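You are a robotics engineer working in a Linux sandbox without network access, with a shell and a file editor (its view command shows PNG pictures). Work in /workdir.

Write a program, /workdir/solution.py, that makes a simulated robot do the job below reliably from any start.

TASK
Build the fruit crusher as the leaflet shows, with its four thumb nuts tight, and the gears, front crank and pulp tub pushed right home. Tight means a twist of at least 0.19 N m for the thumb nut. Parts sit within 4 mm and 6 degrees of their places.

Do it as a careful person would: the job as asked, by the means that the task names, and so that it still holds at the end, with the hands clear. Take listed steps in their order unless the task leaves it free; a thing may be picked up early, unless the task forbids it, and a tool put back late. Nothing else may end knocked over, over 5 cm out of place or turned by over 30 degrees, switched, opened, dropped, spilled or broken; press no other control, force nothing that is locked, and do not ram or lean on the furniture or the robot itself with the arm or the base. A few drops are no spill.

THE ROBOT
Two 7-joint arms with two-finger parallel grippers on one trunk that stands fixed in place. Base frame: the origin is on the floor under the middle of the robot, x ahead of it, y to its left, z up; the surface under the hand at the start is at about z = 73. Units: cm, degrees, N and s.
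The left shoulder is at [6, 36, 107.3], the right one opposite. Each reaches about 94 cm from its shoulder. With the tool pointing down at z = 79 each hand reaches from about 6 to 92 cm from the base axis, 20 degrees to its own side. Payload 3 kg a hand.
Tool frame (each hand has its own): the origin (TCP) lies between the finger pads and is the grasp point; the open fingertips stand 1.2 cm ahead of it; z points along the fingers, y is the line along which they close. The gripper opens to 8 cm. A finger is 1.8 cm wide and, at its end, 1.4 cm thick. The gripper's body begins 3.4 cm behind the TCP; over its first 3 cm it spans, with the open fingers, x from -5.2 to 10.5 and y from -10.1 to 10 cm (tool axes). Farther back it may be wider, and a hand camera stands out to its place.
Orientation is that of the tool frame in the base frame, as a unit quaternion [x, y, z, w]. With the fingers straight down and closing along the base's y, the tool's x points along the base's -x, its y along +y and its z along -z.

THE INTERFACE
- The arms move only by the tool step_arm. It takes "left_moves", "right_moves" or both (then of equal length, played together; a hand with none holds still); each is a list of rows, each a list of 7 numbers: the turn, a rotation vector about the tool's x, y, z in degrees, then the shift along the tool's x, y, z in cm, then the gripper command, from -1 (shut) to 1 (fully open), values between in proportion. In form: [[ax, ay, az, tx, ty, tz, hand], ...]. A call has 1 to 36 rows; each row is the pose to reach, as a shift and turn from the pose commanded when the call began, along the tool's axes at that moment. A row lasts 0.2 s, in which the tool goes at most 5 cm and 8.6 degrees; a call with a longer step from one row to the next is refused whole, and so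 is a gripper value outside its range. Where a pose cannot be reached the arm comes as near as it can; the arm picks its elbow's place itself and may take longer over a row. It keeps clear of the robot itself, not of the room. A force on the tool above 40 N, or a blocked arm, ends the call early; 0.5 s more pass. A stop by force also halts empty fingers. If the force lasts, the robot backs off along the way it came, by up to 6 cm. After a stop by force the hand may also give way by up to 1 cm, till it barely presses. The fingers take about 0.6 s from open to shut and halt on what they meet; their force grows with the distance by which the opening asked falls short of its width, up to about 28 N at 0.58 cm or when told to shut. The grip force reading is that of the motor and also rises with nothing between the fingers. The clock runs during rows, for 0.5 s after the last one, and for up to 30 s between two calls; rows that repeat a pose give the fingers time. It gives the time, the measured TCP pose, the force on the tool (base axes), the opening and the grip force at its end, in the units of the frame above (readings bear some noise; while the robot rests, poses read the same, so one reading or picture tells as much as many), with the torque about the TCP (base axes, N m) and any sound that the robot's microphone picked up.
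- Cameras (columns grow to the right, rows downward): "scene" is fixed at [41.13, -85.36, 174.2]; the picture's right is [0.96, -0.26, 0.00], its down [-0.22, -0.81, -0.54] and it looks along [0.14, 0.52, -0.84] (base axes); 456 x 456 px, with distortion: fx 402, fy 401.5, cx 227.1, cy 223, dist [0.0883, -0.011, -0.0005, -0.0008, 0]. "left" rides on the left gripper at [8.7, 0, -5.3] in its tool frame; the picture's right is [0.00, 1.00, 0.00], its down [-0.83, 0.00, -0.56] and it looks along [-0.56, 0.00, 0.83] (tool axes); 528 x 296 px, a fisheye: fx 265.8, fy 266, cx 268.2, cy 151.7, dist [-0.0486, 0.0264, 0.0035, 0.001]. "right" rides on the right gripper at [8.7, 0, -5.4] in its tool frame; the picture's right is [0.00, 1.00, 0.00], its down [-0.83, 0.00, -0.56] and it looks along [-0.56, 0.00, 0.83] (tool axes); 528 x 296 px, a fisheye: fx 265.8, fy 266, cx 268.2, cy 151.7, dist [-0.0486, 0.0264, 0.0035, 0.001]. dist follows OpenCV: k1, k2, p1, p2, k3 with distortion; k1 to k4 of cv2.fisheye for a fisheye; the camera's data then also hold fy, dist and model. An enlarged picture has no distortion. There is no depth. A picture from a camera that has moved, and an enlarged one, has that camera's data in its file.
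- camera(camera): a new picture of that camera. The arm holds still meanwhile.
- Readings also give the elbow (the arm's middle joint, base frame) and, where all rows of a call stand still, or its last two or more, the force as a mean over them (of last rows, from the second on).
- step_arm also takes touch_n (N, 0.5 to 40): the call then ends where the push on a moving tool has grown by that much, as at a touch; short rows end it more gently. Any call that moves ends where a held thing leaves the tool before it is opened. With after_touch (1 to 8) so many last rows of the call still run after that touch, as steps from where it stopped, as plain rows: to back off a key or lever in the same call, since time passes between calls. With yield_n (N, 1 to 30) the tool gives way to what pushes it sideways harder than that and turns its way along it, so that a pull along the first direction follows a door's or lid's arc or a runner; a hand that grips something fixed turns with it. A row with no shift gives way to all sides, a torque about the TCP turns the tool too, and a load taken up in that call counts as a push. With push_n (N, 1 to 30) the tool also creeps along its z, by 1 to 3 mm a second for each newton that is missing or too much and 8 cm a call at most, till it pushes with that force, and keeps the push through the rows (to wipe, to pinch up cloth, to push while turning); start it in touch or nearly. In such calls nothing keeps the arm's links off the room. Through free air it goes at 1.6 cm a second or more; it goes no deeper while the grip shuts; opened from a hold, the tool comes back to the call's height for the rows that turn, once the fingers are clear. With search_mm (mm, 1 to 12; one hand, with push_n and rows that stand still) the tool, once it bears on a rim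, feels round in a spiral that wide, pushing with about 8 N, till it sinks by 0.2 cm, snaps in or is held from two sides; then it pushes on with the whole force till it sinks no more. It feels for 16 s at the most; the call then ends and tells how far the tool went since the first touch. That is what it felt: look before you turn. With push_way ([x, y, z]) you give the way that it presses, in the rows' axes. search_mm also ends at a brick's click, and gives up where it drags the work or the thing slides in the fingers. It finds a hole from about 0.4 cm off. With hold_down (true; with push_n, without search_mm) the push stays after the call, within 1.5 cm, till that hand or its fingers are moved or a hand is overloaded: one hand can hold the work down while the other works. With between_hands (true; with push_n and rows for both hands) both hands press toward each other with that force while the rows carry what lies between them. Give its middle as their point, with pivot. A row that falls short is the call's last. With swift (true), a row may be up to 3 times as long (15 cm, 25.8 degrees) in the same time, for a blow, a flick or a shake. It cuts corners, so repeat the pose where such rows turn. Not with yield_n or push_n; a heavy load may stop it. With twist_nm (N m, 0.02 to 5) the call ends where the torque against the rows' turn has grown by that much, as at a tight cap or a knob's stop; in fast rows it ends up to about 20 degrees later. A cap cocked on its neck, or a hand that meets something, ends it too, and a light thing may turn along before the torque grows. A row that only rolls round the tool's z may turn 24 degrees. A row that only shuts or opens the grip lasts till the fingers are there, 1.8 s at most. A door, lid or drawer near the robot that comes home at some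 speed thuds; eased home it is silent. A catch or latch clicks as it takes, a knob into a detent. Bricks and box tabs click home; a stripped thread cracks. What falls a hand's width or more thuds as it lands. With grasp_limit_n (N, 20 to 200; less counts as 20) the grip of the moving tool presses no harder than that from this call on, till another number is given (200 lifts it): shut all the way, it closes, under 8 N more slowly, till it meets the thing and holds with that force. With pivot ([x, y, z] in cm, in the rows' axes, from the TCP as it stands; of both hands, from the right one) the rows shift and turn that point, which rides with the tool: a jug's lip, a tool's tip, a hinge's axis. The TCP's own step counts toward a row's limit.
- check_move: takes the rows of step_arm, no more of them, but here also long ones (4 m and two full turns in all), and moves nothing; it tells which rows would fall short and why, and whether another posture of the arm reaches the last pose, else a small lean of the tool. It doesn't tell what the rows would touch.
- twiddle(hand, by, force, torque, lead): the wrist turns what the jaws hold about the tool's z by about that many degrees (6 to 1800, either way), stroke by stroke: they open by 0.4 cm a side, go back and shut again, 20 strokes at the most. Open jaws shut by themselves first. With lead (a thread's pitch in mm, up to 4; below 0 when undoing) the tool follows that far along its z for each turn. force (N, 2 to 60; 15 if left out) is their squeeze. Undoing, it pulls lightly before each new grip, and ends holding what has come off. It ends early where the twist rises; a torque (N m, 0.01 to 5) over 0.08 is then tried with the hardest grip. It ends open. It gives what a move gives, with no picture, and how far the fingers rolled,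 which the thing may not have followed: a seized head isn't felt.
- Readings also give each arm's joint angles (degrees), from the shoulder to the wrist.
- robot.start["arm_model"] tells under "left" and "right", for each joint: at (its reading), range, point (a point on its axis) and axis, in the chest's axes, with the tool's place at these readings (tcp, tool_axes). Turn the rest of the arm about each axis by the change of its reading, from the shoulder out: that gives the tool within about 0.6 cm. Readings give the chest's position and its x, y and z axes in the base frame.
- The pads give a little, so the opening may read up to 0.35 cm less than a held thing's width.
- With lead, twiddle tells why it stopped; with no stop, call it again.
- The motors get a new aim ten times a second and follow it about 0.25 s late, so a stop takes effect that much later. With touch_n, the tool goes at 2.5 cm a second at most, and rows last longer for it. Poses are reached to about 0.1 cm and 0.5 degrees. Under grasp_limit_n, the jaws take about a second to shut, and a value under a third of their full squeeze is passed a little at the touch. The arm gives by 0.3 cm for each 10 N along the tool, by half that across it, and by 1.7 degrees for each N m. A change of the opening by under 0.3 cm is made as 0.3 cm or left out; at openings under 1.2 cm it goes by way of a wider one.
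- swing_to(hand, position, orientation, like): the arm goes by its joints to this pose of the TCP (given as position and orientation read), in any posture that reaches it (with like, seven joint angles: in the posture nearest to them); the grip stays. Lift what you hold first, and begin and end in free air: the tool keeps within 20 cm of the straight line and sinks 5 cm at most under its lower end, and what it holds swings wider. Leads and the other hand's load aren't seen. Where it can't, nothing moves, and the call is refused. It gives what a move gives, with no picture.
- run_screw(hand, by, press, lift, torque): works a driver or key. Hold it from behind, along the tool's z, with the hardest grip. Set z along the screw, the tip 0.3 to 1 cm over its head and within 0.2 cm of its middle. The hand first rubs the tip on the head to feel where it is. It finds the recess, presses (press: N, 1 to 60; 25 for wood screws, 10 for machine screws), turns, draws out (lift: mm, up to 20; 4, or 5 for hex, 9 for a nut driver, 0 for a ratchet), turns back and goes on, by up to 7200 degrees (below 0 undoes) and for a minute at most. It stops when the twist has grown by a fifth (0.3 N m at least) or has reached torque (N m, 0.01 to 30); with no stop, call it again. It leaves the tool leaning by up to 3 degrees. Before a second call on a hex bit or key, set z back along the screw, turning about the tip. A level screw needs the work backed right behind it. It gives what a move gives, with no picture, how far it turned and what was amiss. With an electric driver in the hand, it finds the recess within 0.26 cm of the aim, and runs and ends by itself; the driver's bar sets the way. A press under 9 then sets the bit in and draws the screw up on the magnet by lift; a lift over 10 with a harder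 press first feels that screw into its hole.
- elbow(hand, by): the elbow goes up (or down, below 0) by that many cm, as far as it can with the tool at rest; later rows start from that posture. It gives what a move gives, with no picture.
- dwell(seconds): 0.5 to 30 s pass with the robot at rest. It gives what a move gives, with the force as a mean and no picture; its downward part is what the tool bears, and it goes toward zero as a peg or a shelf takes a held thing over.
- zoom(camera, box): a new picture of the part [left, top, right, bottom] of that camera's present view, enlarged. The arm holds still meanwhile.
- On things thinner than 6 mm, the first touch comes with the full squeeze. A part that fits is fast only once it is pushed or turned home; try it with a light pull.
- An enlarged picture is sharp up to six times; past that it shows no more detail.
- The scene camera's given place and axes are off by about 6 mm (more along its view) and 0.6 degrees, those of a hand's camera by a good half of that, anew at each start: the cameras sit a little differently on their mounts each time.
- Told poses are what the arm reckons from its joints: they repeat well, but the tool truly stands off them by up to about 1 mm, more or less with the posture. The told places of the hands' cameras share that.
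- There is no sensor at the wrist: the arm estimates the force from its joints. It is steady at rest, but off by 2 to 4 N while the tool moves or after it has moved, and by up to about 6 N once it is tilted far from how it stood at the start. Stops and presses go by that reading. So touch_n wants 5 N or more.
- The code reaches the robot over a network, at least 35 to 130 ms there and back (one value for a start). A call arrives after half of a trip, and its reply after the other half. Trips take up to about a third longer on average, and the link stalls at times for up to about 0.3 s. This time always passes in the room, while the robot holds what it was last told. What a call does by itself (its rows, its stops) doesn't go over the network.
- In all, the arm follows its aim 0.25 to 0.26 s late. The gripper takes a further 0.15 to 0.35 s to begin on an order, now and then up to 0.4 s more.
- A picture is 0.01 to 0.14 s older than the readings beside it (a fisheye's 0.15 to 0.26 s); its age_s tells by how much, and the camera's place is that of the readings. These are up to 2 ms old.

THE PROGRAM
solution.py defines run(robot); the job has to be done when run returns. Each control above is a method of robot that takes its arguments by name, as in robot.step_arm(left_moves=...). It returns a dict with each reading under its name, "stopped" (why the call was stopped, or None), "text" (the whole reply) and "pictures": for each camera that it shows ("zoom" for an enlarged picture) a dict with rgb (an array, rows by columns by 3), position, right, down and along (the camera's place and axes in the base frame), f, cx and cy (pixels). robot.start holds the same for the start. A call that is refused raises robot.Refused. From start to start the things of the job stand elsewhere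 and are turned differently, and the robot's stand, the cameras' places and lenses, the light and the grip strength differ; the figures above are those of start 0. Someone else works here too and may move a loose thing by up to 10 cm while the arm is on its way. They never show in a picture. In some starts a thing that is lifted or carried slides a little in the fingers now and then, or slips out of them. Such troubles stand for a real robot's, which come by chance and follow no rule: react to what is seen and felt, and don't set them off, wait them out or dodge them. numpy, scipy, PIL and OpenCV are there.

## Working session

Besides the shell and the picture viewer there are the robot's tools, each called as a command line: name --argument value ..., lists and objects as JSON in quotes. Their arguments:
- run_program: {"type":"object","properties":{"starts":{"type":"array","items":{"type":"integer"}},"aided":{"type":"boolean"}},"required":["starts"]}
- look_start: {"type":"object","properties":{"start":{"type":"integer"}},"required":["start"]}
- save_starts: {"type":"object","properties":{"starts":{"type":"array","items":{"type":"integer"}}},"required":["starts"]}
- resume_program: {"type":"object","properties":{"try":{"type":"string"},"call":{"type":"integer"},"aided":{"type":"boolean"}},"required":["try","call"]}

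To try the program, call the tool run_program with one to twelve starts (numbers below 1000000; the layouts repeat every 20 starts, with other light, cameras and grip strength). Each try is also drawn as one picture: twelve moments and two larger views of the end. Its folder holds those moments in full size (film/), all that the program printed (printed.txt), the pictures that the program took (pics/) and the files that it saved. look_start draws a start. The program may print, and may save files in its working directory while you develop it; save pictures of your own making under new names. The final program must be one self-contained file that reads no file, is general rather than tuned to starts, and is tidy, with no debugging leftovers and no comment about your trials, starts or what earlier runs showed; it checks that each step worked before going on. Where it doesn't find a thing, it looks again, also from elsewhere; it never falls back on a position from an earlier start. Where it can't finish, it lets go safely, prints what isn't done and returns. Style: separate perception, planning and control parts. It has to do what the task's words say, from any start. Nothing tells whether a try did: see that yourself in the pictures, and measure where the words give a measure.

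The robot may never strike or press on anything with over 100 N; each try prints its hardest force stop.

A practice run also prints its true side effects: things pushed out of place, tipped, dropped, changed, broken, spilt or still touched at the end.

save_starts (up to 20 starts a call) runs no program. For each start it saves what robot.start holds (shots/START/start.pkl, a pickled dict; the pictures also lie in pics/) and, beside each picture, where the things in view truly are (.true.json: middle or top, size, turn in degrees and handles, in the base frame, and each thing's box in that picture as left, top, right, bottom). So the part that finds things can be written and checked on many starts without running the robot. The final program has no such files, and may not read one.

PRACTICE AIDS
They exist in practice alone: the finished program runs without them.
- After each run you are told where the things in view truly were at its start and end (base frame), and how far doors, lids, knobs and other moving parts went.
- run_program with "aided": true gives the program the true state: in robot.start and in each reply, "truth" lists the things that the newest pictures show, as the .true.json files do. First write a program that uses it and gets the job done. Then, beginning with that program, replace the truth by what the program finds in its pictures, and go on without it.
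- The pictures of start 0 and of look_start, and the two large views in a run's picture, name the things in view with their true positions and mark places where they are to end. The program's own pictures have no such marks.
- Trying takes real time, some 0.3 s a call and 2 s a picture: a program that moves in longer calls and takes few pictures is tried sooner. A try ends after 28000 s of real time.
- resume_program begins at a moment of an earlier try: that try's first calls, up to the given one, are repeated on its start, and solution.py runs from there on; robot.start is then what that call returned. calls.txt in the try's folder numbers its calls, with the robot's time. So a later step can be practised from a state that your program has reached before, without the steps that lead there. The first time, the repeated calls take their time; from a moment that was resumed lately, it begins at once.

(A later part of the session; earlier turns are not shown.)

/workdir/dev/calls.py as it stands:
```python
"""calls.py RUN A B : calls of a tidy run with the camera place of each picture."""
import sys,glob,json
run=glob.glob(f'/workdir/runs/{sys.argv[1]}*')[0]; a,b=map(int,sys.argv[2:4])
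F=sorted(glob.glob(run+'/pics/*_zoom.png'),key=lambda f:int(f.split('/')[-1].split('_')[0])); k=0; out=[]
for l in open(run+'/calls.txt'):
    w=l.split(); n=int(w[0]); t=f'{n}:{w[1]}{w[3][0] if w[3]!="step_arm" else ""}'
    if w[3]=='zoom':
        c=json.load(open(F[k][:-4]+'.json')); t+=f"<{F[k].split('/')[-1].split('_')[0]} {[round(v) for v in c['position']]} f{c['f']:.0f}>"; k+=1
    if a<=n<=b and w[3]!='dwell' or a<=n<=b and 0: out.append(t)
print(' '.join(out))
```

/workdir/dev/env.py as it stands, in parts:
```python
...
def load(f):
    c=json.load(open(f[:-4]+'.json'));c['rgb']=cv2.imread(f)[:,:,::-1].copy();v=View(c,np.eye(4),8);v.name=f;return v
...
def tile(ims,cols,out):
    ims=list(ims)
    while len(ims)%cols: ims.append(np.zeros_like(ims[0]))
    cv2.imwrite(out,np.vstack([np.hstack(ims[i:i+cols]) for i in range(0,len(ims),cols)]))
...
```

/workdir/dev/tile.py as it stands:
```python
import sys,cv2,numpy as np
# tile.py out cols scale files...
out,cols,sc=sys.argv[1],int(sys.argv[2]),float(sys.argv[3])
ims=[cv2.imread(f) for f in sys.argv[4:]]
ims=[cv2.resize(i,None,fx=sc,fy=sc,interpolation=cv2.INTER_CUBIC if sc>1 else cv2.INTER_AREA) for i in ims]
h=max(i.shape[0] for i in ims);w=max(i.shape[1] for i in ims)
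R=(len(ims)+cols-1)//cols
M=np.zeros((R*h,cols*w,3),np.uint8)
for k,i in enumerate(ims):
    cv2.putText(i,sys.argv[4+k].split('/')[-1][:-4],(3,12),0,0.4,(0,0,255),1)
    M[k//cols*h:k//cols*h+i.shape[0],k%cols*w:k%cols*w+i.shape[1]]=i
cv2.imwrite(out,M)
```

run_program --starts '[357,344,348,351,353,354,356,359,360,361,377]'

```text
start 357: the program ran to its end; ended at 2371 s after 839 calls; force stops 0; side effects: none; picture: runs/076_start357/film.png
truly, at the start (base frame, cm): bearing block middle [65.4, 14.9, 74.3], turned 103.0 degrees; bearing block middle [76.0, 13.7, 74.3], turned -37.0 degrees; bearing block middle [61.7, -14.3, 74.3], turned -71.0 degrees; bearing block middle [69.5, 26.8, 74.3], turned -63.0 degrees; fluted roller middle [76.4, -47.6, 76.6], turned 13.0 degrees; gear middle [62.4, -52.0, 77.1], turned -7.0 degrees; keeper bar middle [79.8, -29.5, 73.5], turned -90.0 degrees; fluted roller middle [84.6, -45.8, 76.6], turned -168.0 degrees; gear middle [61.7, -57.3, 77.1], turned -7.0 degrees; keeper bar middle [55.5, -12.0, 73.5], turned 10.0 degrees; crank middle [62.4, -38.3, 74.1], turned -37.0 degrees; hopper middle [90.2, 21.7, 76.9], turned -61.0 degrees; pulp tub middle [71.0, 3.2, 75.5], turned -103.0 degrees; thumb nut middle [59.7, 22.6, 74.6], turned -92.0 degrees; thumb nut middle [55.2, 17.2, 74.6], turned -89.0 degrees; thumb nut middle [68.3, 21.1, 74.6], turned -120.0 degrees
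truly, at the end (base frame, cm): bearing block middle [77.5, -9.4, 84.2], turned 90.0 degrees; bearing block middle [77.6, -20.6, 84.2], turned -90.0 degrees; bearing block middle [72.4, -20.6, 84.2], turned -90.0 degrees; bearing block middle [72.4, -9.4, 84.2], turned -90.0 degrees; fluted roller middle [77.5, -16.6, 84.5], turned 0.0 degrees; gear middle [77.5, -22.6, 84.5], turned 0.0 degrees; keeper bar middle [75.0, -20.6, 86.0], turned 90.0 degrees; fluted roller middle [72.4, -16.6, 84.5], turned 180.0 degrees; gear middle [72.4, -22.6, 84.6], turned -180.0 degrees; keeper bar middle [75.0, -9.4, 86.0], turned 90.0 degrees; crank middle [72.4, -27.3, 81.1], turned -106.0 degrees; hopper middle [75.0, -15.1, 91.4], turned 90.0 degrees; pulp tub middle [73.4, -15.2, 77.1], turned -90.0 degrees; thumb nut middle [83.5, -9.4, 88.1], turned -108.0 degrees; thumb nut middle [66.5, -9.4, 88.1], turned -110.0 degrees; thumb nut middle [66.5, -20.6, 88.1], turned -146.0 degrees
front roller: the roller doesn't sit in the hand as it should
front left thumb nut: the part slipped out of the fingers
hopper: the part slipped out of the fingers
hopper: the part slipped out of the fingers
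The fruit crusher is built.

start 344: the program ran to its end; ended at 2283 s after 787 calls; force stops 0; side effects: none; picture: runs/076_start344/film.png
truly, at the start (base frame, cm): bearing block middle [37.3, 7.4, 74.3], turned 177.0 degrees; bearing block middle [56.3, 18.0, 74.3], turned 141.0 degrees; bearing block middle [49.8, 18.3, 74.3], turned -130.0 degrees; bearing block middle [55.3, 4.9, 74.3], turned -123.0 degrees; fluted roller middle [58.3, -49.8, 76.6], turned 10.0 degrees; gear middle [47.3, -52.3, 77.1], turned -1.0 degrees; keeper bar middle [41.2, -12.1, 73.5], turned 23.0 degrees; fluted roller middle [66.6, -48.4, 76.6], turned -170.0 degrees; gear middle [47.2, -57.7, 77.1], turned -1.0 degrees; keeper bar middle [50.2, -30.3, 73.5], turned 78.0 degrees; crank middle [42.9, -40.1, 74.1], turned 0.0 degrees; hopper middle [55.2, 33.0, 76.9], turned -111.0 degrees; pulp tub middle [69.5, 4.6, 75.5], turned -104.0 degrees; thumb nut middle [41.6, 23.0, 74.6], turned -38.0 degrees; thumb nut middle [44.7, 18.2, 74.6], turned -88.0 degrees; thumb nut middle [40.0, 12.7, 74.6], turned 161.0 degrees
truly, at the end (base frame, cm): bearing block middle [57.4, -20.6, 84.2], turned 90.0 degrees; bearing block middle [62.5, -9.4, 84.2], turned 90.0 degrees; bearing block middle [62.5, -20.6, 84.2], turned -90.0 degrees; bearing block middle [57.4, -9.4, 84.2], turned 90.0 degrees; fluted roller middle [57.4, -16.6, 84.5], turned 180.0 degrees; gear middle [62.5, -22.6, 84.5], turned 0.0 degrees; keeper bar middle [60.0, -9.4, 86.0], turned -90.0 degrees; fluted roller middle [62.5, -16.6, 84.5], turned 0.0 degrees; gear middle [57.4, -22.6, 84.5], turned 180.0 degrees; keeper bar middle [60.0, -20.6, 86.0], turned 90.0 degrees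; crank middle [57.5, -27.2, 81.0], turned -4.0 degrees; hopper middle [60.1, -15.0, 91.4], turned -90.0 degrees; pulp tub middle [58.4, -15.0, 77.1], turned -90.0 degrees; thumb nut middle [68.5, -9.4, 88.1], turned -42.0 degrees; thumb nut middle [51.5, -9.4, 88.1], turned -101.0 degrees; thumb nut middle [68.5, -20.6, 88.1], turned 55.0 degrees
front left bearing block: the block is not where it was
front left bearing block: the part slipped out of the fingers
front right bearing block: the part slipped out of the fingers
rear gear: the part slipped out of the fingers
front gear: the part slipped out of the fingers
The fruit crusher is built.

start 348: the program ran to its end; ended at 2086 s after 683 calls; force stops 0; side effects: none; picture: runs/076_start348/film.png
truly, at the start (base frame, cm): bearing block middle [49.1, 37.2, 74.3], turned 121.0 degrees; bearing block middle [45.7, 22.5, 74.3], turned -132.0 degrees; bearing block middle [30.6, 1.1, 74.3], turned -174.0 degrees; bearing block middle [42.4, 11.4, 74.3], turned 41.0 degrees; fluted roller middle [52.5, -40.0, 76.6], turned -9.0 degrees; gear middle [39.6, -43.6, 77.1], turned -1.0 degrees; keeper bar middle [35.2, -2.8, 73.5], turned -5.0 degrees; fluted roller middle [60.8, -41.4, 76.6], turned 171.0 degrees; gear middle [39.5, -49.0, 77.1], turned -1.0 degrees; keeper bar middle [39.5, -5.0, 73.5], turned 0.0 degrees; crank middle [50.3, -23.2, 74.1], turned 20.0 degrees; hopper middle [72.9, 34.3, 76.9], turned -160.0 degrees; pulp tub middle [58.8, 14.7, 75.5], turned 108.0 degrees; thumb nut middle [34.1, 34.0, 74.6], turned -86.0 degrees; thumb nut middle [32.4, 28.1, 74.6], turned -77.0 degrees; thumb nut middle [43.9, 29.4, 74.6], turned -90.0 degrees
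truly, at the end (base frame, cm): bearing block middle [57.6, 0.6, 84.2], turned 90.0 degrees; bearing block middle [52.4, 0.6, 84.2], turned -90.0 degrees; bearing block middle [52.4, -10.6, 84.2], turned -90.0 degrees; bearing block middle [57.6, -10.6, 84.2], turned 90.0 degrees; fluted roller middle [57.5, -6.6, 84.5], turned 0.0 degrees; gear middle [57.5, -12.6, 84.5], turned 0.0 degrees; keeper bar middle [55.1, 0.6, 86.0], turned -90.0 degrees; fluted roller middle [52.4, -6.6, 84.5], turned 180.0 degrees; gear middle [52.4, -12.6, 84.5], turned 180.0 degrees; keeper bar middle [55.0, -10.5, 86.0], turned 90.0 degrees; crank middle [52.3, -17.2, 81.0], turned 179.0 degrees; hopper middle [55.0, -5.0, 91.4], turned -90.0 degrees; pulp tub middle [53.4, -4.9, 77.1], turned -90.0 degrees; thumb nut middle [63.5, 0.6, 88.1], turned -94.0 degrees; thumb nut middle [63.5, -10.6, 88.1], turned -164.0 degrees; thumb nut middle [46.5, 0.6, 88.1], turned -174.0 degrees
rear left bearing block: the block is not where it was
right keeper bar: the part slipped out of the fingers
The fruit crusher is built.

start 351: the program ran to its end; ended at 3793 s after 1316 calls; force stops 0; side effects: none; picture: runs/076_start351/film.png
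truly, at the start (base frame, cm): bearing block middle [46.9, 18.8, 74.3], turned -132.0 degrees; bearing block middle [53.6, 41.0, 74.3], turned 71.0 degrees; bearing block middle [44.1, 40.3, 74.3], turned -112.0 degrees; bearing block middle [51.3, 31.2, 74.3], turned -122.0 degrees; fluted roller middle [59.9, -33.9, 76.6], turned -2.0 degrees; gear middle [44.2, -43.5, 77.1], turned -32.0 degrees; keeper bar middle [36.3, -10.5, 73.5], turned -2.0 degrees; fluted roller middle [68.2, -34.2, 76.6], turned 178.0 degrees; gear middle [41.4, -48.1, 77.1], turned -32.0 degrees; keeper bar middle [53.7, -20.2, 73.5], turned -88.0 degrees; crank middle [41.7, -31.3, 74.1], turned -1.0 degrees; hopper middle [62.9, 30.4, 76.9], turned 90.0 degrees; pulp tub middle [66.9, 13.7, 75.5], turned -88.0 degrees; thumb nut middle [39.7, 34.4, 74.6], turned -83.0 degrees; thumb nut middle [53.0, 15.1, 74.6], turned -126.0 degrees; thumb nut middle [38.8, 20.5, 74.6], turned 17.0 degrees
truly, at the end (base frame, cm): bearing block middle [57.4, 0.6, 84.2], turned 90.0 degrees; bearing block middle [62.6, -10.6, 84.2], turned 90.0 degrees; bearing block middle [62.6, 0.6, 84.2], turned -90.0 degrees; bearing block middle [57.4, -10.6, 84.2], turned -90.0 degrees; fluted roller middle [62.6, -6.6, 84.5], turned 0.0 degrees; gear middle [62.6, -12.6, 84.5], turned 0.0 degrees; keeper bar middle [60.0, 0.6, 86.0], turned -90.0 degrees; fluted roller middle [57.4, -6.6, 84.5], turned 180.0 degrees; keeper bar middle [60.0, -10.6, 86.0], turned -90.0 degrees; crank middle [57.3, -17.2, 81.0], turned 89.0 degrees; hopper middle [63.0, 19.8, 78.7], turned 91.0 degrees; pulp tub middle [68.3, 10.4, 75.5], turned -108.0 degrees; thumb nut middle [51.5, -10.6, 88.1], turned 124.0 degrees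; thumb nut middle [51.5, 0.6, 88.1], turned -151.0 degrees; thumb nut middle [68.5, 0.6, 88.1], turned 2.0 degrees; thumb nut middle [68.5, -10.6, 88.1], turned 179.0 degrees
front right bearing block: the part slipped out of the fingers
front right bearing block: the part slipped out of the fingers
rear left thumb nut: the part slipped out of the fingers
front gear: the part slipped out of the fingers
hopper: the part slipped out of the fingers
hopper: no hopper can be found
hopper: no hopper can be found
Not done: hopper, pulp tub

start 353: the program ran to its end; ended at 2119 s after 702 calls; force stops 0; side effects: none; picture: runs/076_start353/film.png
truly, at the start (base frame, cm): bearing block middle [49.0, 18.5, 74.3], turned -74.0 degrees; bearing block middle [50.3, 24.7, 74.3], turned -45.0 degrees; bearing block middle [36.5, -1.6, 74.3], turned -128.0 degrees; bearing block middle [43.4, -35.6, 74.3], turned 161.0 degrees; fluted roller middle [59.6, -56.5, 76.6], turned -5.0 degrees; gear middle [48.5, -58.4, 77.1], turned 15.0 degrees; keeper bar middle [51.2, -41.8, 73.5], turned -91.0 degrees; fluted roller middle [68.0, -57.2, 76.6], turned 175.0 degrees; gear middle [49.9, -63.6, 77.1], turned 15.0 degrees; keeper bar middle [41.5, -19.1, 73.5], turned -6.0 degrees; crank middle [46.2, -48.7, 74.1], turned -3.0 degrees; hopper middle [63.9, 18.6, 76.9], turned 5.0 degrees; pulp tub middle [55.7, -0.8, 75.5], turned 127.0 degrees; thumb nut middle [42.5, 18.6, 74.6], turned -119.0 degrees; thumb nut middle [39.9, 7.7, 74.6], turned 100.0 degrees; thumb nut middle [42.8, 2.5, 74.6], turned -89.0 degrees
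truly, at the end (base frame, cm): bearing block middle [62.6, -19.4, 84.2], turned -90.0 degrees; bearing block middle [57.4, -30.6, 84.2], turned -90.0 degrees; bearing block middle [57.4, -19.4, 84.2], turned -91.0 degrees; bearing block middle [62.6, -30.6, 84.2], turned 90.0 degrees; fluted roller middle [57.4, -26.6, 84.5], turned 179.0 degrees; gear middle [62.5, -32.6, 84.5], turned 0.0 degrees; keeper bar middle [60.0, -30.6, 86.0], turned -90.0 degrees; fluted roller middle [62.5, -26.6, 84.5], turned 0.0 degrees; gear middle [57.3, -32.6, 84.5], turned 179.0 degrees; keeper bar middle [60.1, -19.5, 86.0], turned 90.0 degrees; crank middle [57.3, -37.2, 81.1], turned -53.0 degrees; hopper middle [59.9, -25.0, 91.4], turned 90.0 degrees; pulp tub middle [58.4, -25.2, 77.1], turned -90.0 degrees; thumb nut middle [68.5, -19.4, 88.1], turned -128.0 degrees; thumb nut middle [51.5, -19.4, 88.1], turned 75.0 degrees; thumb nut middle [68.5, -30.6, 88.1], turned 146.0 degrees
front right bearing block: the jaws missed the block
front right bearing block: the part slipped out of the fingers
right keeper bar: no bar can be brought to its place
The fruit crusher is built.

start 354: the program ran to its end; ended at 2018 s after 677 calls; force stops 0; side effects: none; picture: runs/076_start354/film.png
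truly, at the start (base frame, cm): bearing block middle [43.3, 20.0, 74.3], turned 70.0 degrees; bearing block middle [47.5, 2.9, 74.3], turned 53.0 degrees; bearing block middle [42.4, 30.1, 74.3], turned 8.0 degrees; bearing block middle [49.4, 9.8, 74.3], turned -59.0 degrees; fluted roller middle [57.1, -40.2, 76.6], turned 7.0 degrees; gear middle [39.0, -48.4, 77.1], turned 7.0 degrees; keeper bar middle [35.5, -5.8, 73.5], turned -2.0 degrees; fluted roller middle [65.4, -39.2, 76.6], turned -173.0 degrees; gear middle [39.6, -53.8, 77.1], turned 7.0 degrees; keeper bar middle [40.2, -6.9, 73.5], turned 6.0 degrees; crank middle [37.9, -33.0, 74.1], turned -11.0 degrees; hopper middle [67.1, 32.2, 76.9], turned 170.0 degrees; pulp tub middle [59.1, 13.4, 75.5], turned -176.0 degrees; thumb nut middle [41.7, 35.6, 74.6], turned -84.0 degrees; thumb nut middle [43.7, 14.3, 74.6], turned -89.0 degrees; thumb nut middle [35.6, 15.9, 74.6], turned -100.0 degrees
truly, at the end (base frame, cm): bearing block middle [52.4, -4.4, 84.2], turned 90.0 degrees; bearing block middle [52.4, -15.6, 84.2], turned -90.0 degrees; bearing block middle [57.6, -4.4, 84.2], turned 90.0 degrees; bearing block middle [57.6, -15.6, 84.2], turned -90.0 degrees; fluted roller middle [52.4, -11.6, 84.5], turned 180.0 degrees; gear middle [57.5, -17.6, 84.5], turned 0.0 degrees; keeper bar middle [55.0, -4.4, 86.0], turned -90.0 degrees; fluted roller middle [57.6, -11.6, 84.5], turned 0.0 degrees; keeper bar middle [55.1, -15.6, 86.0], turned 90.0 degrees; crank middle [52.4, -22.2, 81.1], turned -14.0 degrees; hopper middle [54.9, -10.1, 91.4], turned 90.0 degrees; pulp tub middle [53.4, -10.1, 77.1], turned -90.0 degrees; thumb nut middle [63.5, -4.4, 88.1], turned -104.0 degrees; thumb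 nut middle [46.5, -15.6, 88.1], turned -103.0 degrees; thumb nut middle [46.5, -4.4, 88.1], turned -116.0 degrees; thumb nut middle [63.5, -15.6, 88.1], turned 180.0 degrees
pulp tub: the part slipped out of the fingers
The fruit crusher is built.

start 356: the program ran to its end; ended at 1957 s after 639 calls; force stops 0; side effects: none; picture: runs/076_start356/film.png
truly, at the start (base frame, cm): bearing block middle [52.4, 36.2, 74.3], turned -61.0 degrees; bearing block middle [44.0, 10.6, 74.3], turned 78.0 degrees; bearing block middle [83.3, 11.5, 74.3], turned -74.0 degrees; bearing block middle [74.8, 4.7, 74.3], turned 177.0 degrees; fluted roller middle [57.5, -31.6, 76.6], turned -4.0 degrees; gear middle [42.0, -42.2, 77.1], turned 36.0 degrees; keeper bar middle [38.8, -0.2, 73.5], turned 5.0 degrees; fluted roller middle [65.8, -32.2, 76.6], turned 176.0 degrees; gear middle [45.1, -46.5, 77.1], turned 36.0 degrees; keeper bar middle [43.8, -7.4, 73.5], turned -2.0 degrees; crank middle [46.6, -25.5, 74.1], turned 15.0 degrees; hopper middle [69.8, 39.5, 76.9], turned -19.0 degrees; pulp tub middle [61.7, 18.3, 75.5], turned -89.0 degrees; thumb nut middle [37.6, 33.6, 74.6], turned 17.0 degrees; thumb nut middle [48.7, 22.2, 74.6], turned -55.0 degrees; thumb nut middle [53.1, 8.7, 74.6], turned -105.0 degrees
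truly, at the end (base frame, cm): bearing block middle [62.6, 0.6, 84.2], turned -90.0 degrees; bearing block middle [57.4, 0.6, 84.2], turned 90.0 degrees; bearing block middle [62.6, -10.6, 84.2], turned -90.0 degrees; bearing block middle [57.4, -10.6, 84.2], turned 90.0 degrees; fluted roller middle [62.6, -6.6, 84.5], turned 0.0 degrees; gear middle [62.6, -12.6, 84.5], turned 0.0 degrees; keeper bar middle [60.1, 0.6, 86.0], turned 90.0 degrees; fluted roller middle [57.4, -6.6, 84.5], turned 180.0 degrees; gear middle [57.3, -12.6, 84.5], turned 180.0 degrees; keeper bar middle [60.1, -10.6, 86.0], turned -90.0 degrees; crank middle [57.3, -17.2, 81.0], turned 175.0 degrees; hopper middle [60.0, -5.1, 91.4], turned -90.0 degrees; pulp tub middle [58.4, -5.0, 77.1], turned -90.0 degrees; thumb nut middle [68.5, 0.6, 88.1], turned 3.0 degrees; thumb nut middle [51.5, 0.6, 88.1], turned -64.0 degrees; thumb nut middle [51.5, -10.6, 88.1], turned -126.0 degrees
The fruit crusher is built.

start 359: the program ran to its end; ended at 1929 s after 591 calls; force stops 0; side effects: none; picture: runs/076_start359/film.png
truly, at the start (base frame, cm): bearing block middle [46.8, 20.8, 74.3], turned 124.0 degrees; bearing block middle [62.9, 1.8, 74.3], turned 132.0 degrees; bearing block middle [53.4, -11.6, 74.3], turned 165.0 degrees; bearing block middle [65.0, 8.2, 74.3], turned -127.0 degrees; fluted roller middle [64.9, -58.7, 76.6], turned -11.0 degrees; gear middle [47.2, -58.2, 77.1], turned -10.0 degrees; keeper bar middle [43.7, -26.9, 73.5], turned -6.0 degrees; fluted roller middle [73.1, -60.3, 76.6], turned 169.0 degrees; gear middle [46.2, -63.5, 77.1], turned -10.0 degrees; keeper bar middle [48.8, -19.8, 73.5], turned 3.0 degrees; crank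 middle [46.4, -43.6, 74.1], turned 15.0 degrees; hopper middle [81.6, 12.2, 76.9], turned -102.0 degrees; pulp tub middle [73.1, -8.8, 75.5], turned -102.0 degrees; thumb nut middle [54.4, 12.7, 74.6], turned -78.0 degrees; thumb nut middle [47.9, 13.8, 74.6], turned -81.0 degrees; thumb nut middle [54.7, 4.4, 74.6], turned -73.0 degrees
truly, at the end (base frame, cm): bearing block middle [67.6, -19.4, 84.2], turned 90.0 degrees; bearing block middle [67.6, -30.6, 84.2], turned 90.0 degrees; bearing block middle [62.4, -30.6, 84.2], turned 90.0 degrees; bearing block middle [62.4, -19.4, 84.2], turned -90.0 degrees; fluted roller middle [67.6, -26.6, 84.5], turned 0.0 degrees; gear middle [67.6, -32.6, 84.5], turned 0.0 degrees; keeper bar middle [65.0, -19.4, 86.0], turned -90.0 degrees; fluted roller middle [62.4, -26.6, 84.5], turned 180.0 degrees; gear middle [62.3, -32.6, 84.5], turned 180.0 degrees; keeper bar middle [65.1, -30.6, 86.0], turned -90.0 degrees; crank middle [62.4, -37.2, 81.1], turned -45.0 degrees; hopper middle [65.0, -25.1, 91.4], turned -90.0 degrees; pulp tub middle [63.4, -25.0, 77.1], turned -90.0 degrees; thumb nut middle [56.5, -19.4, 88.1], turned -86.0 degrees; thumb nut middle [73.5, -19.4, 88.1], turned -77.0 degrees; thumb nut middle [73.5, -30.6, 88.1], turned 162.0 degrees
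The fruit crusher is built.

start 360: the program ran to its end; ended at 1920 s after 647 calls; force stops 0; side effects: none; picture: runs/076_start360/film.png
truly, at the start (base frame, cm): bearing block middle [42.2, 27.6, 74.3], turned 67.0 degrees; bearing block middle [51.3, 22.9, 74.3], turned -176.0 degrees; bearing block middle [47.3, -6.3, 74.3], turned 145.0 degrees; bearing block middle [74.0, -0.1, 74.3], turned 179.0 degrees; fluted roller middle [58.4, -55.6, 76.6], turned -1.0 degrees; gear middle [45.8, -59.0, 77.1], turned 3.0 degrees; keeper bar middle [35.3, 8.6, 73.5], turned -177.0 degrees; fluted roller middle [66.8, -55.7, 76.6], turned 179.0 degrees; gear middle [46.1, -64.4, 77.1], turned 3.0 degrees; keeper bar middle [42.0, -20.6, 73.5], turned -21.0 degrees; crank middle [46.1, -41.5, 74.1], turned 20.0 degrees; hopper middle [75.1, 26.7, 76.9], turned 54.0 degrees; pulp tub middle [61.3, -0.1, 75.5], turned -124.0 degrees; thumb nut middle [40.5, 19.7, 74.6], turned -157.0 degrees; thumb nut middle [46.3, 17.7, 74.6], turned -70.0 degrees; thumb nut middle [42.2, 7.2, 74.6], turned -112.0 degrees
truly, at the end (base frame, cm): bearing block middle [62.6, -14.4, 84.2], turned 90.0 degrees; bearing block middle [57.4, -14.4, 84.2], turned -90.0 degrees; bearing block middle [62.6, -25.6, 84.2], turned -90.0 degrees; bearing block middle [57.4, -25.6, 84.2], turned -90.0 degrees; fluted roller middle [57.4, -21.6, 84.5], turned 180.0 degrees; gear middle [62.6, -27.6, 84.5], turned 0.0 degrees; keeper bar middle [60.0, -14.4, 86.0], turned -90.0 degrees; fluted roller middle [62.6, -21.6, 84.5], turned 0.0 degrees; gear middle [57.4, -27.6, 84.5], turned 180.0 degrees; keeper bar middle [60.0, -25.6, 86.0], turned 90.0 degrees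; crank middle [57.4, -32.2, 81.0], turned -9.0 degrees; hopper middle [60.0, -20.0, 91.4], turned 90.0 degrees; pulp tub middle [58.4, -20.1, 77.1], turned -90.0 degrees; thumb nut middle [68.5, -14.4, 88.1], turned -163.0 degrees; thumb nut middle [51.5, -14.4, 88.1], turned -146.0 degrees; thumb nut middle [68.5, -25.6, 88.1], turned 111.0 degrees
The fruit crusher is built.

start 361: the program ran to its end; ended at 1963 s after 631 calls; force stops 0; side effects: none; picture: runs/076_start361/film.png
truly, at the start (base frame, cm): bearing block middle [48.2, 6.6, 74.3], turned -52.0 degrees; bearing block middle [57.3, 5.5, 74.3], turned -2.0 degrees; bearing block middle [40.0, -7.6, 74.3], turned 64.0 degrees; bearing block middle [51.2, 17.3, 74.3], turned 144.0 degrees; fluted roller middle [60.7, -46.7, 76.6], turned -10.0 degrees; gear middle [46.7, -55.8, 77.1], turned -15.0 degrees; keeper bar middle [45.2, -28.9, 73.5], turned 107.0 degrees; fluted roller middle [69.0, -48.2, 76.6], turned 170.0 degrees; gear middle [45.4, -61.0, 77.1], turned -15.0 degrees; keeper bar middle [37.8, -43.9, 73.5], turned 178.0 degrees; crank middle [49.7, -46.1, 74.1], turned 8.0 degrees; hopper middle [68.3, 26.2, 76.9], turned -127.0 degrees; pulp tub middle [72.2, 4.6, 75.5], turned -98.0 degrees; thumb nut middle [48.6, 25.8, 74.6], turned 144.0 degrees; thumb nut middle [54.7, 26.6, 74.6], turned -101.0 degrees; thumb nut middle [42.5, 14.6, 74.6], turned 112.0 degrees
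truly, at the end (base frame, cm): bearing block middle [57.4, -9.4, 84.2], turned -90.0 degrees; bearing block middle [62.6, -20.6, 84.2], turned -90.0 degrees; bearing block middle [57.4, -20.6, 84.2], turned 90.0 degrees; bearing block middle [62.6, -9.4, 84.2], turned 90.0 degrees; fluted roller middle [62.6, -16.6, 84.5], turned 0.0 degrees; keeper bar middle [60.1, -9.4, 86.0], turned 90.0 degrees; fluted roller middle [57.4, -16.6, 84.5], turned 180.0 degrees; gear middle [57.3, -22.6, 84.5], turned 180.0 degrees; keeper bar middle [60.1, -20.6, 86.0], turned 90.0 degrees; crank middle [57.4, -27.2, 81.0], turned -10.0 degrees; hopper middle [60.0, -15.1, 91.4], turned -90.0 degrees; pulp tub middle [58.4, -14.9, 77.1], turned -90.0 degrees; thumb nut middle [68.5, -9.4, 88.1], turned 40.0 degrees; thumb nut middle [51.5, -9.4, 88.1], turned 176.0 degrees; thumb nut middle [68.5, -20.6, 88.1], turned 101.0 degrees; thumb nut middle [51.5, -20.6, 88.1], turned -22.0 degrees
crank: the crank is not where it was
The fruit crusher is built.

start 377: the program ran to its end; ended at 2156 s after 913 calls; force stops 0; side effects: gr thumb nut on the floor; picture: runs/076_start377/film.png
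truly, at the start (base frame, cm): bearing block middle [65.4, 14.9, 74.3], turned 103.0 degrees; bearing block middle [76.0, 13.7, 74.3], turned -37.0 degrees; bearing block middle [61.7, -14.3, 74.3], turned -71.0 degrees; bearing block middle [69.5, 26.8, 74.3], turned -63.0 degrees; fluted roller middle [76.4, -47.6, 76.6], turned 13.0 degrees; gear middle [62.4, -52.0, 77.1], turned -7.0 degrees; keeper bar middle [79.8, -29.5, 73.5], turned -90.0 degrees; fluted roller middle [84.6, -45.8, 76.6], turned -168.0 degrees; gear middle [61.7, -57.3, 77.1], turned -7.0 degrees; keeper bar middle [55.5, -12.0, 73.5], turned 10.0 degrees; crank middle [62.4, -38.3, 74.1], turned -37.0 degrees; hopper middle [90.2, 21.7, 76.9], turned -61.0 degrees; pulp tub middle [71.0, 3.2, 75.5], turned -103.0 degrees; thumb nut middle [59.7, 22.6, 74.6], turned -92.0 degrees; thumb nut middle [55.2, 17.2, 74.6], turned -89.0 degrees; thumb nut middle [68.3, 21.1, 74.6], turned -120.0 degrees
truly, at the end (base frame, cm): bearing block middle [77.6, -9.4, 84.2], turned 90.0 degrees; bearing block middle [77.6, -20.7, 84.2], turned -90.0 degrees; bearing block middle [72.4, -20.7, 84.2], turned -90.0 degrees; bearing block middle [72.4, -9.4, 84.2], turned -90.0 degrees; fluted roller middle [77.6, -16.7, 84.5], turned 0.0 degrees; gear middle [62.4, -52.0, 77.1], turned -7.0 degrees; keeper bar middle [75.0, -20.7, 86.0], turned -90.0 degrees; fluted roller middle [72.4, -16.7, 84.5], turned 0.0 degrees; gear middle [61.7, -57.3, 77.1], turned -7.0 degrees; keeper bar middle [75.0, -9.4, 86.0], turned 90.0 degrees; crank middle [62.4, -38.3, 74.1], turned -37.0 degrees; hopper middle [90.2, 21.7, 76.9], turned -61.0 degrees; pulp tub middle [71.0, 3.2, 75.5], turned -103.0 degrees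; thumb nut middle [83.5, -9.4, 88.1], turned -95.0 degrees; thumb nut middle [55.2, 17.2, 74.6], turned -89.0 degrees; thumb nut middle [87.2, -9.0, 1.2], turned -67.0 degrees
front left bearing block: something is in the hand's way
front roller: the roller doesn't sit in the hand as it should
front left thumb nut: the nut is not on the frame
front left thumb nut: no nut can be found
front left thumb nut: no nut can be found
Not done: front left thumb nut, rear right thumb nut, front right thumb nut, rear gear, front gear, crank, crank straight down, hopper, pulp tub
```

```bash
cd /workdir && cmp solution.py dev/final_9.py && echo same; grep -n twiddle runs/076_start377/calls.txt | tr '\n' ';'; echo; python3 dev/calls.py 076_start377 370 450 | fold -w 220; grep -n "def inspect" -B22 -A28 solution.py
```

```text
same
423:423 879.6 s twiddle;425:425 944.5 s twiddle;427:427 981.9 s twiddle;429:429 1013.5 s twiddle;458:458 1084.9 s twiddle;
370:716.2 371:718.4 373:719.6z<419 [86, -10, 101] f380> 374:733.0 375:736.2 376:739.8 377:740.8 378:743.1 380:744.3z<426 [82, -42, 86] f318> 381:748.6 383:749.8z<429 [74, -34, 87] f341> 384:751.5 385:754.1 386:755.1 387:
757.1 389:758.3z<436 [74, -34, 85] f248> 390:761.6 391:762.8 393:764.0z<440 [69, -21, 97] f242> 394:766.5 396:767.7z<443 [69, -20, 95] f244> 397:769.7 398:772.1 399:773.4 400:774.9 401:777.1 403:778.3z<450 [69, -20, 101]
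 f320> 404:785.2 406:786.4z<453 [51, 18, 88] f1250> 407:788.3 408:790.9 409:792.1 410:793.4 411:795.2 413:796.4z<461 [51, 18, 85] f861> 414:802.5 415:803.9 417:805.1z<465 [75, -14, 98] f696> 418:807.1 420:808.3z<468 [75,
 -14, 96] f637> 421:810.3 422:814.4 423:879.6t 424:880.5 425:944.5t 426:945.3 427:981.9t 428:982.7 429:1013.5t 430:1014.3 431:1016.5 433:1017.7z<484 [74, -8, 102] f880> 434:1023.7 435:1027.1 436:1031.9 438:1033.1z<489 [5
9, 22, 89] f1237> 439:1034.7 440:1037.5 441:1038.8 442:1040.0 443:1041.9 445:1043.1z<496 [60, 23, 85] f854> 446:1048.0 447:1049.2 449:1050.4z<500 [58, -9, 99] f699> 450:1052.3
2111-    def measure_frame(self, view, *without):
2112-        """Takes the frame's pose from a view, so that the arm's own errors drop out."""
2113-        scene = self.scene
2114-        scene.move_frame(self.frames[self.arm])
2115-        pivot = shift(*self.arm.tool[:3, 3])
2116-        pose, rating = search([view], SHAPES["frame"], scene.frame, [0.07] * 3 + [0.1] * 3,
2117-                              scene.bodies(scene.things[0], *without), pivot)
2118-        if rating > 0.35:
2119-            scene.move_frame(pose)
2120-
2121-    def measure_load(self, view):
2122-        """Takes from a view how the load sits between the pads. A crank's hub can roll there."""
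2123-        tool, load = self.arm.tool, self.load
2124-        pivot = tool @ shift(z=PAD_MIDDLE)
2125-        give = np.array([1, 1, 1, 8, 1, 0.2] if load.kind == "crank" else 1)
2126-        pose, rating = max((search([view], load.shape, tool @ self.grasp, give * slack,
2127-                                   self.scene.bodies(load), pivot) for slack in (SNUG, SLIPPED)),
2128-                           key=lambda result: result[1])
2129-        if rating < SURE:
2130-            raise Setback(f"the {load.kind} doesn't sit in the hand as it should")
2131-        load.pose, self.grasp = pose, inverse(tool) @ pose
2132-
2133:    def inspect(self, thing, slack, is_right=lambda place: True):
2134-        """Measures a thing on the frame, and tells whether its place there is right.
2135-
2136-        If it seems not to be, it is looked at from other sides too.
2137-        """
2138-        seen = False
2139-        for widening, view in enumerate(self.views_of(thing.middle, thing.shape.radius + 3), 1):
2140-            self.measure_frame(view)
2141-            others = self.scene.bodies(thing)
2142-            pose, rating = search([view], thing.shape, thing.pose, np.multiply(slack, widening),
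2143-                                  others, thing.pose)
2144-            if rating > SURE:
2145-                thing.pose, seen = pose, True
2146-                if is_right(inverse(self.scene.frame) @ pose):
2147-                    return True
2148-        if not seen:
2149-            self.lose(thing)
2150-            raise Setback(f"the {thing.kind} is not on the frame")
2151-        return False
2152-
2153-    # ---- Handling ----
2154-
2155-    def pick(self, move):
2156-        thing, grip = move.thing, move.grip
2157-        self.use(move.arm)
2158-        arm = self.arm
2159-        arm.jaws = grip.width + SPARE_OPENING
2160-        self.travel(thing.pose @ move.symmetry @ grip.pose @ shift(z=-HOVER))
2161-        if not self.locate(thing):
```

View /workdir/runs/076_start351/film.png

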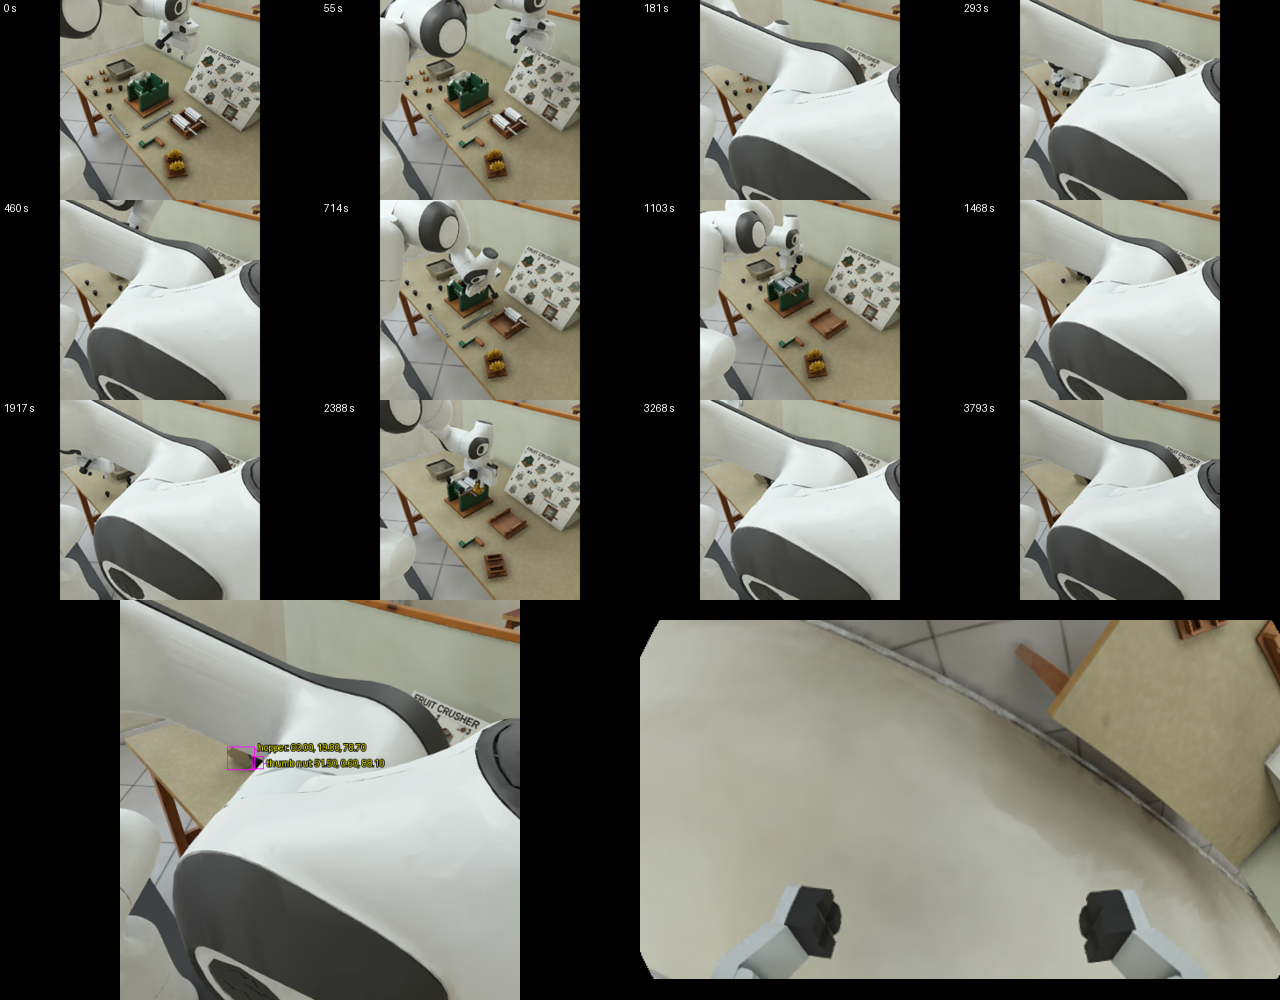

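```bash
cd /workdir && python3 dev/calls.py 076_start377 446 480 | fold -w 220; python3 - <<'EOF'
import glob,json,numpy as np,subprocess
def zooms(run): return sorted(glob.glob(f'runs/{run}/pics/*_zoom.png'),key=lambda f:int(f.split('/')[-1].split('_')[0]))
A=[f for f in zooms('076_start377') if int(f.split('/')[-1].split('_')[0])>=496][:6]
T=np.array([63,19.8,78.7]); B=[]
for f in zooms('076_start351')[-260:]:
    c=json.load(open(f[:-4]+'.json')); d=T-np.array(c['position']); z=d@np.array(c['along'])
    u,v=(c['f']*(d@np.array(c[a]))/z for a in ('right','down'))
    if z>0 and abs(u)<110 and abs(v)<110 and int(f.split('/')[-1].split('_')[0])>1000: B.append(f)
print([b.split('/')[-1] for b in B])
B=[B[i] for i in np.linspace(0,len(B)-1,3).astype(int)]
subprocess.run(['python3','dev/tile.py','view/a.png','3','0.8',*A,*B])
EOF
```

```text
446:1048.0 447:1049.2 449:1050.4z<500 [58, -9, 99] f699> 450:1052.3 452:1053.6z<503 [57, -9, 97] f638> 453:1054.9 455:1056.1z<506 [58, -9, 97] f634> 456:1058.1 457:1061.3 458:1084.9t 459:1086.3 460:1088.5 462:1089.8z<514
 [64, -1, 104] f912> 463:1093.5 465:1094.7z<517 [57, -12, 110] f1248> 466:1098.8 468:1100.0z<520 [66, 0, 110] f1248> 470:1105.9 471:1109.6 472:1114.5 474:1115.7z<526 [56, -14, 118] f469> 475:1122.9 477:1124.1z<529 [57, -
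3, 102] f1228> 478:1126.8 480:1128.0z<532 [66, -11, 100] f1230>
['1039_zoom.png', '1042_zoom.png', '1045_zoom.png', '1058_zoom.png', '1061_zoom.png', '1064_zoom.png', '1172_zoom.png', '1175_zoom.png', '1178_zoom.png', '1266_zoom.png', '1269_zoom.png', '1272_zoom.png', '1301_zoom.png', '1304_zoom.png', '1307_zoom.png']
```

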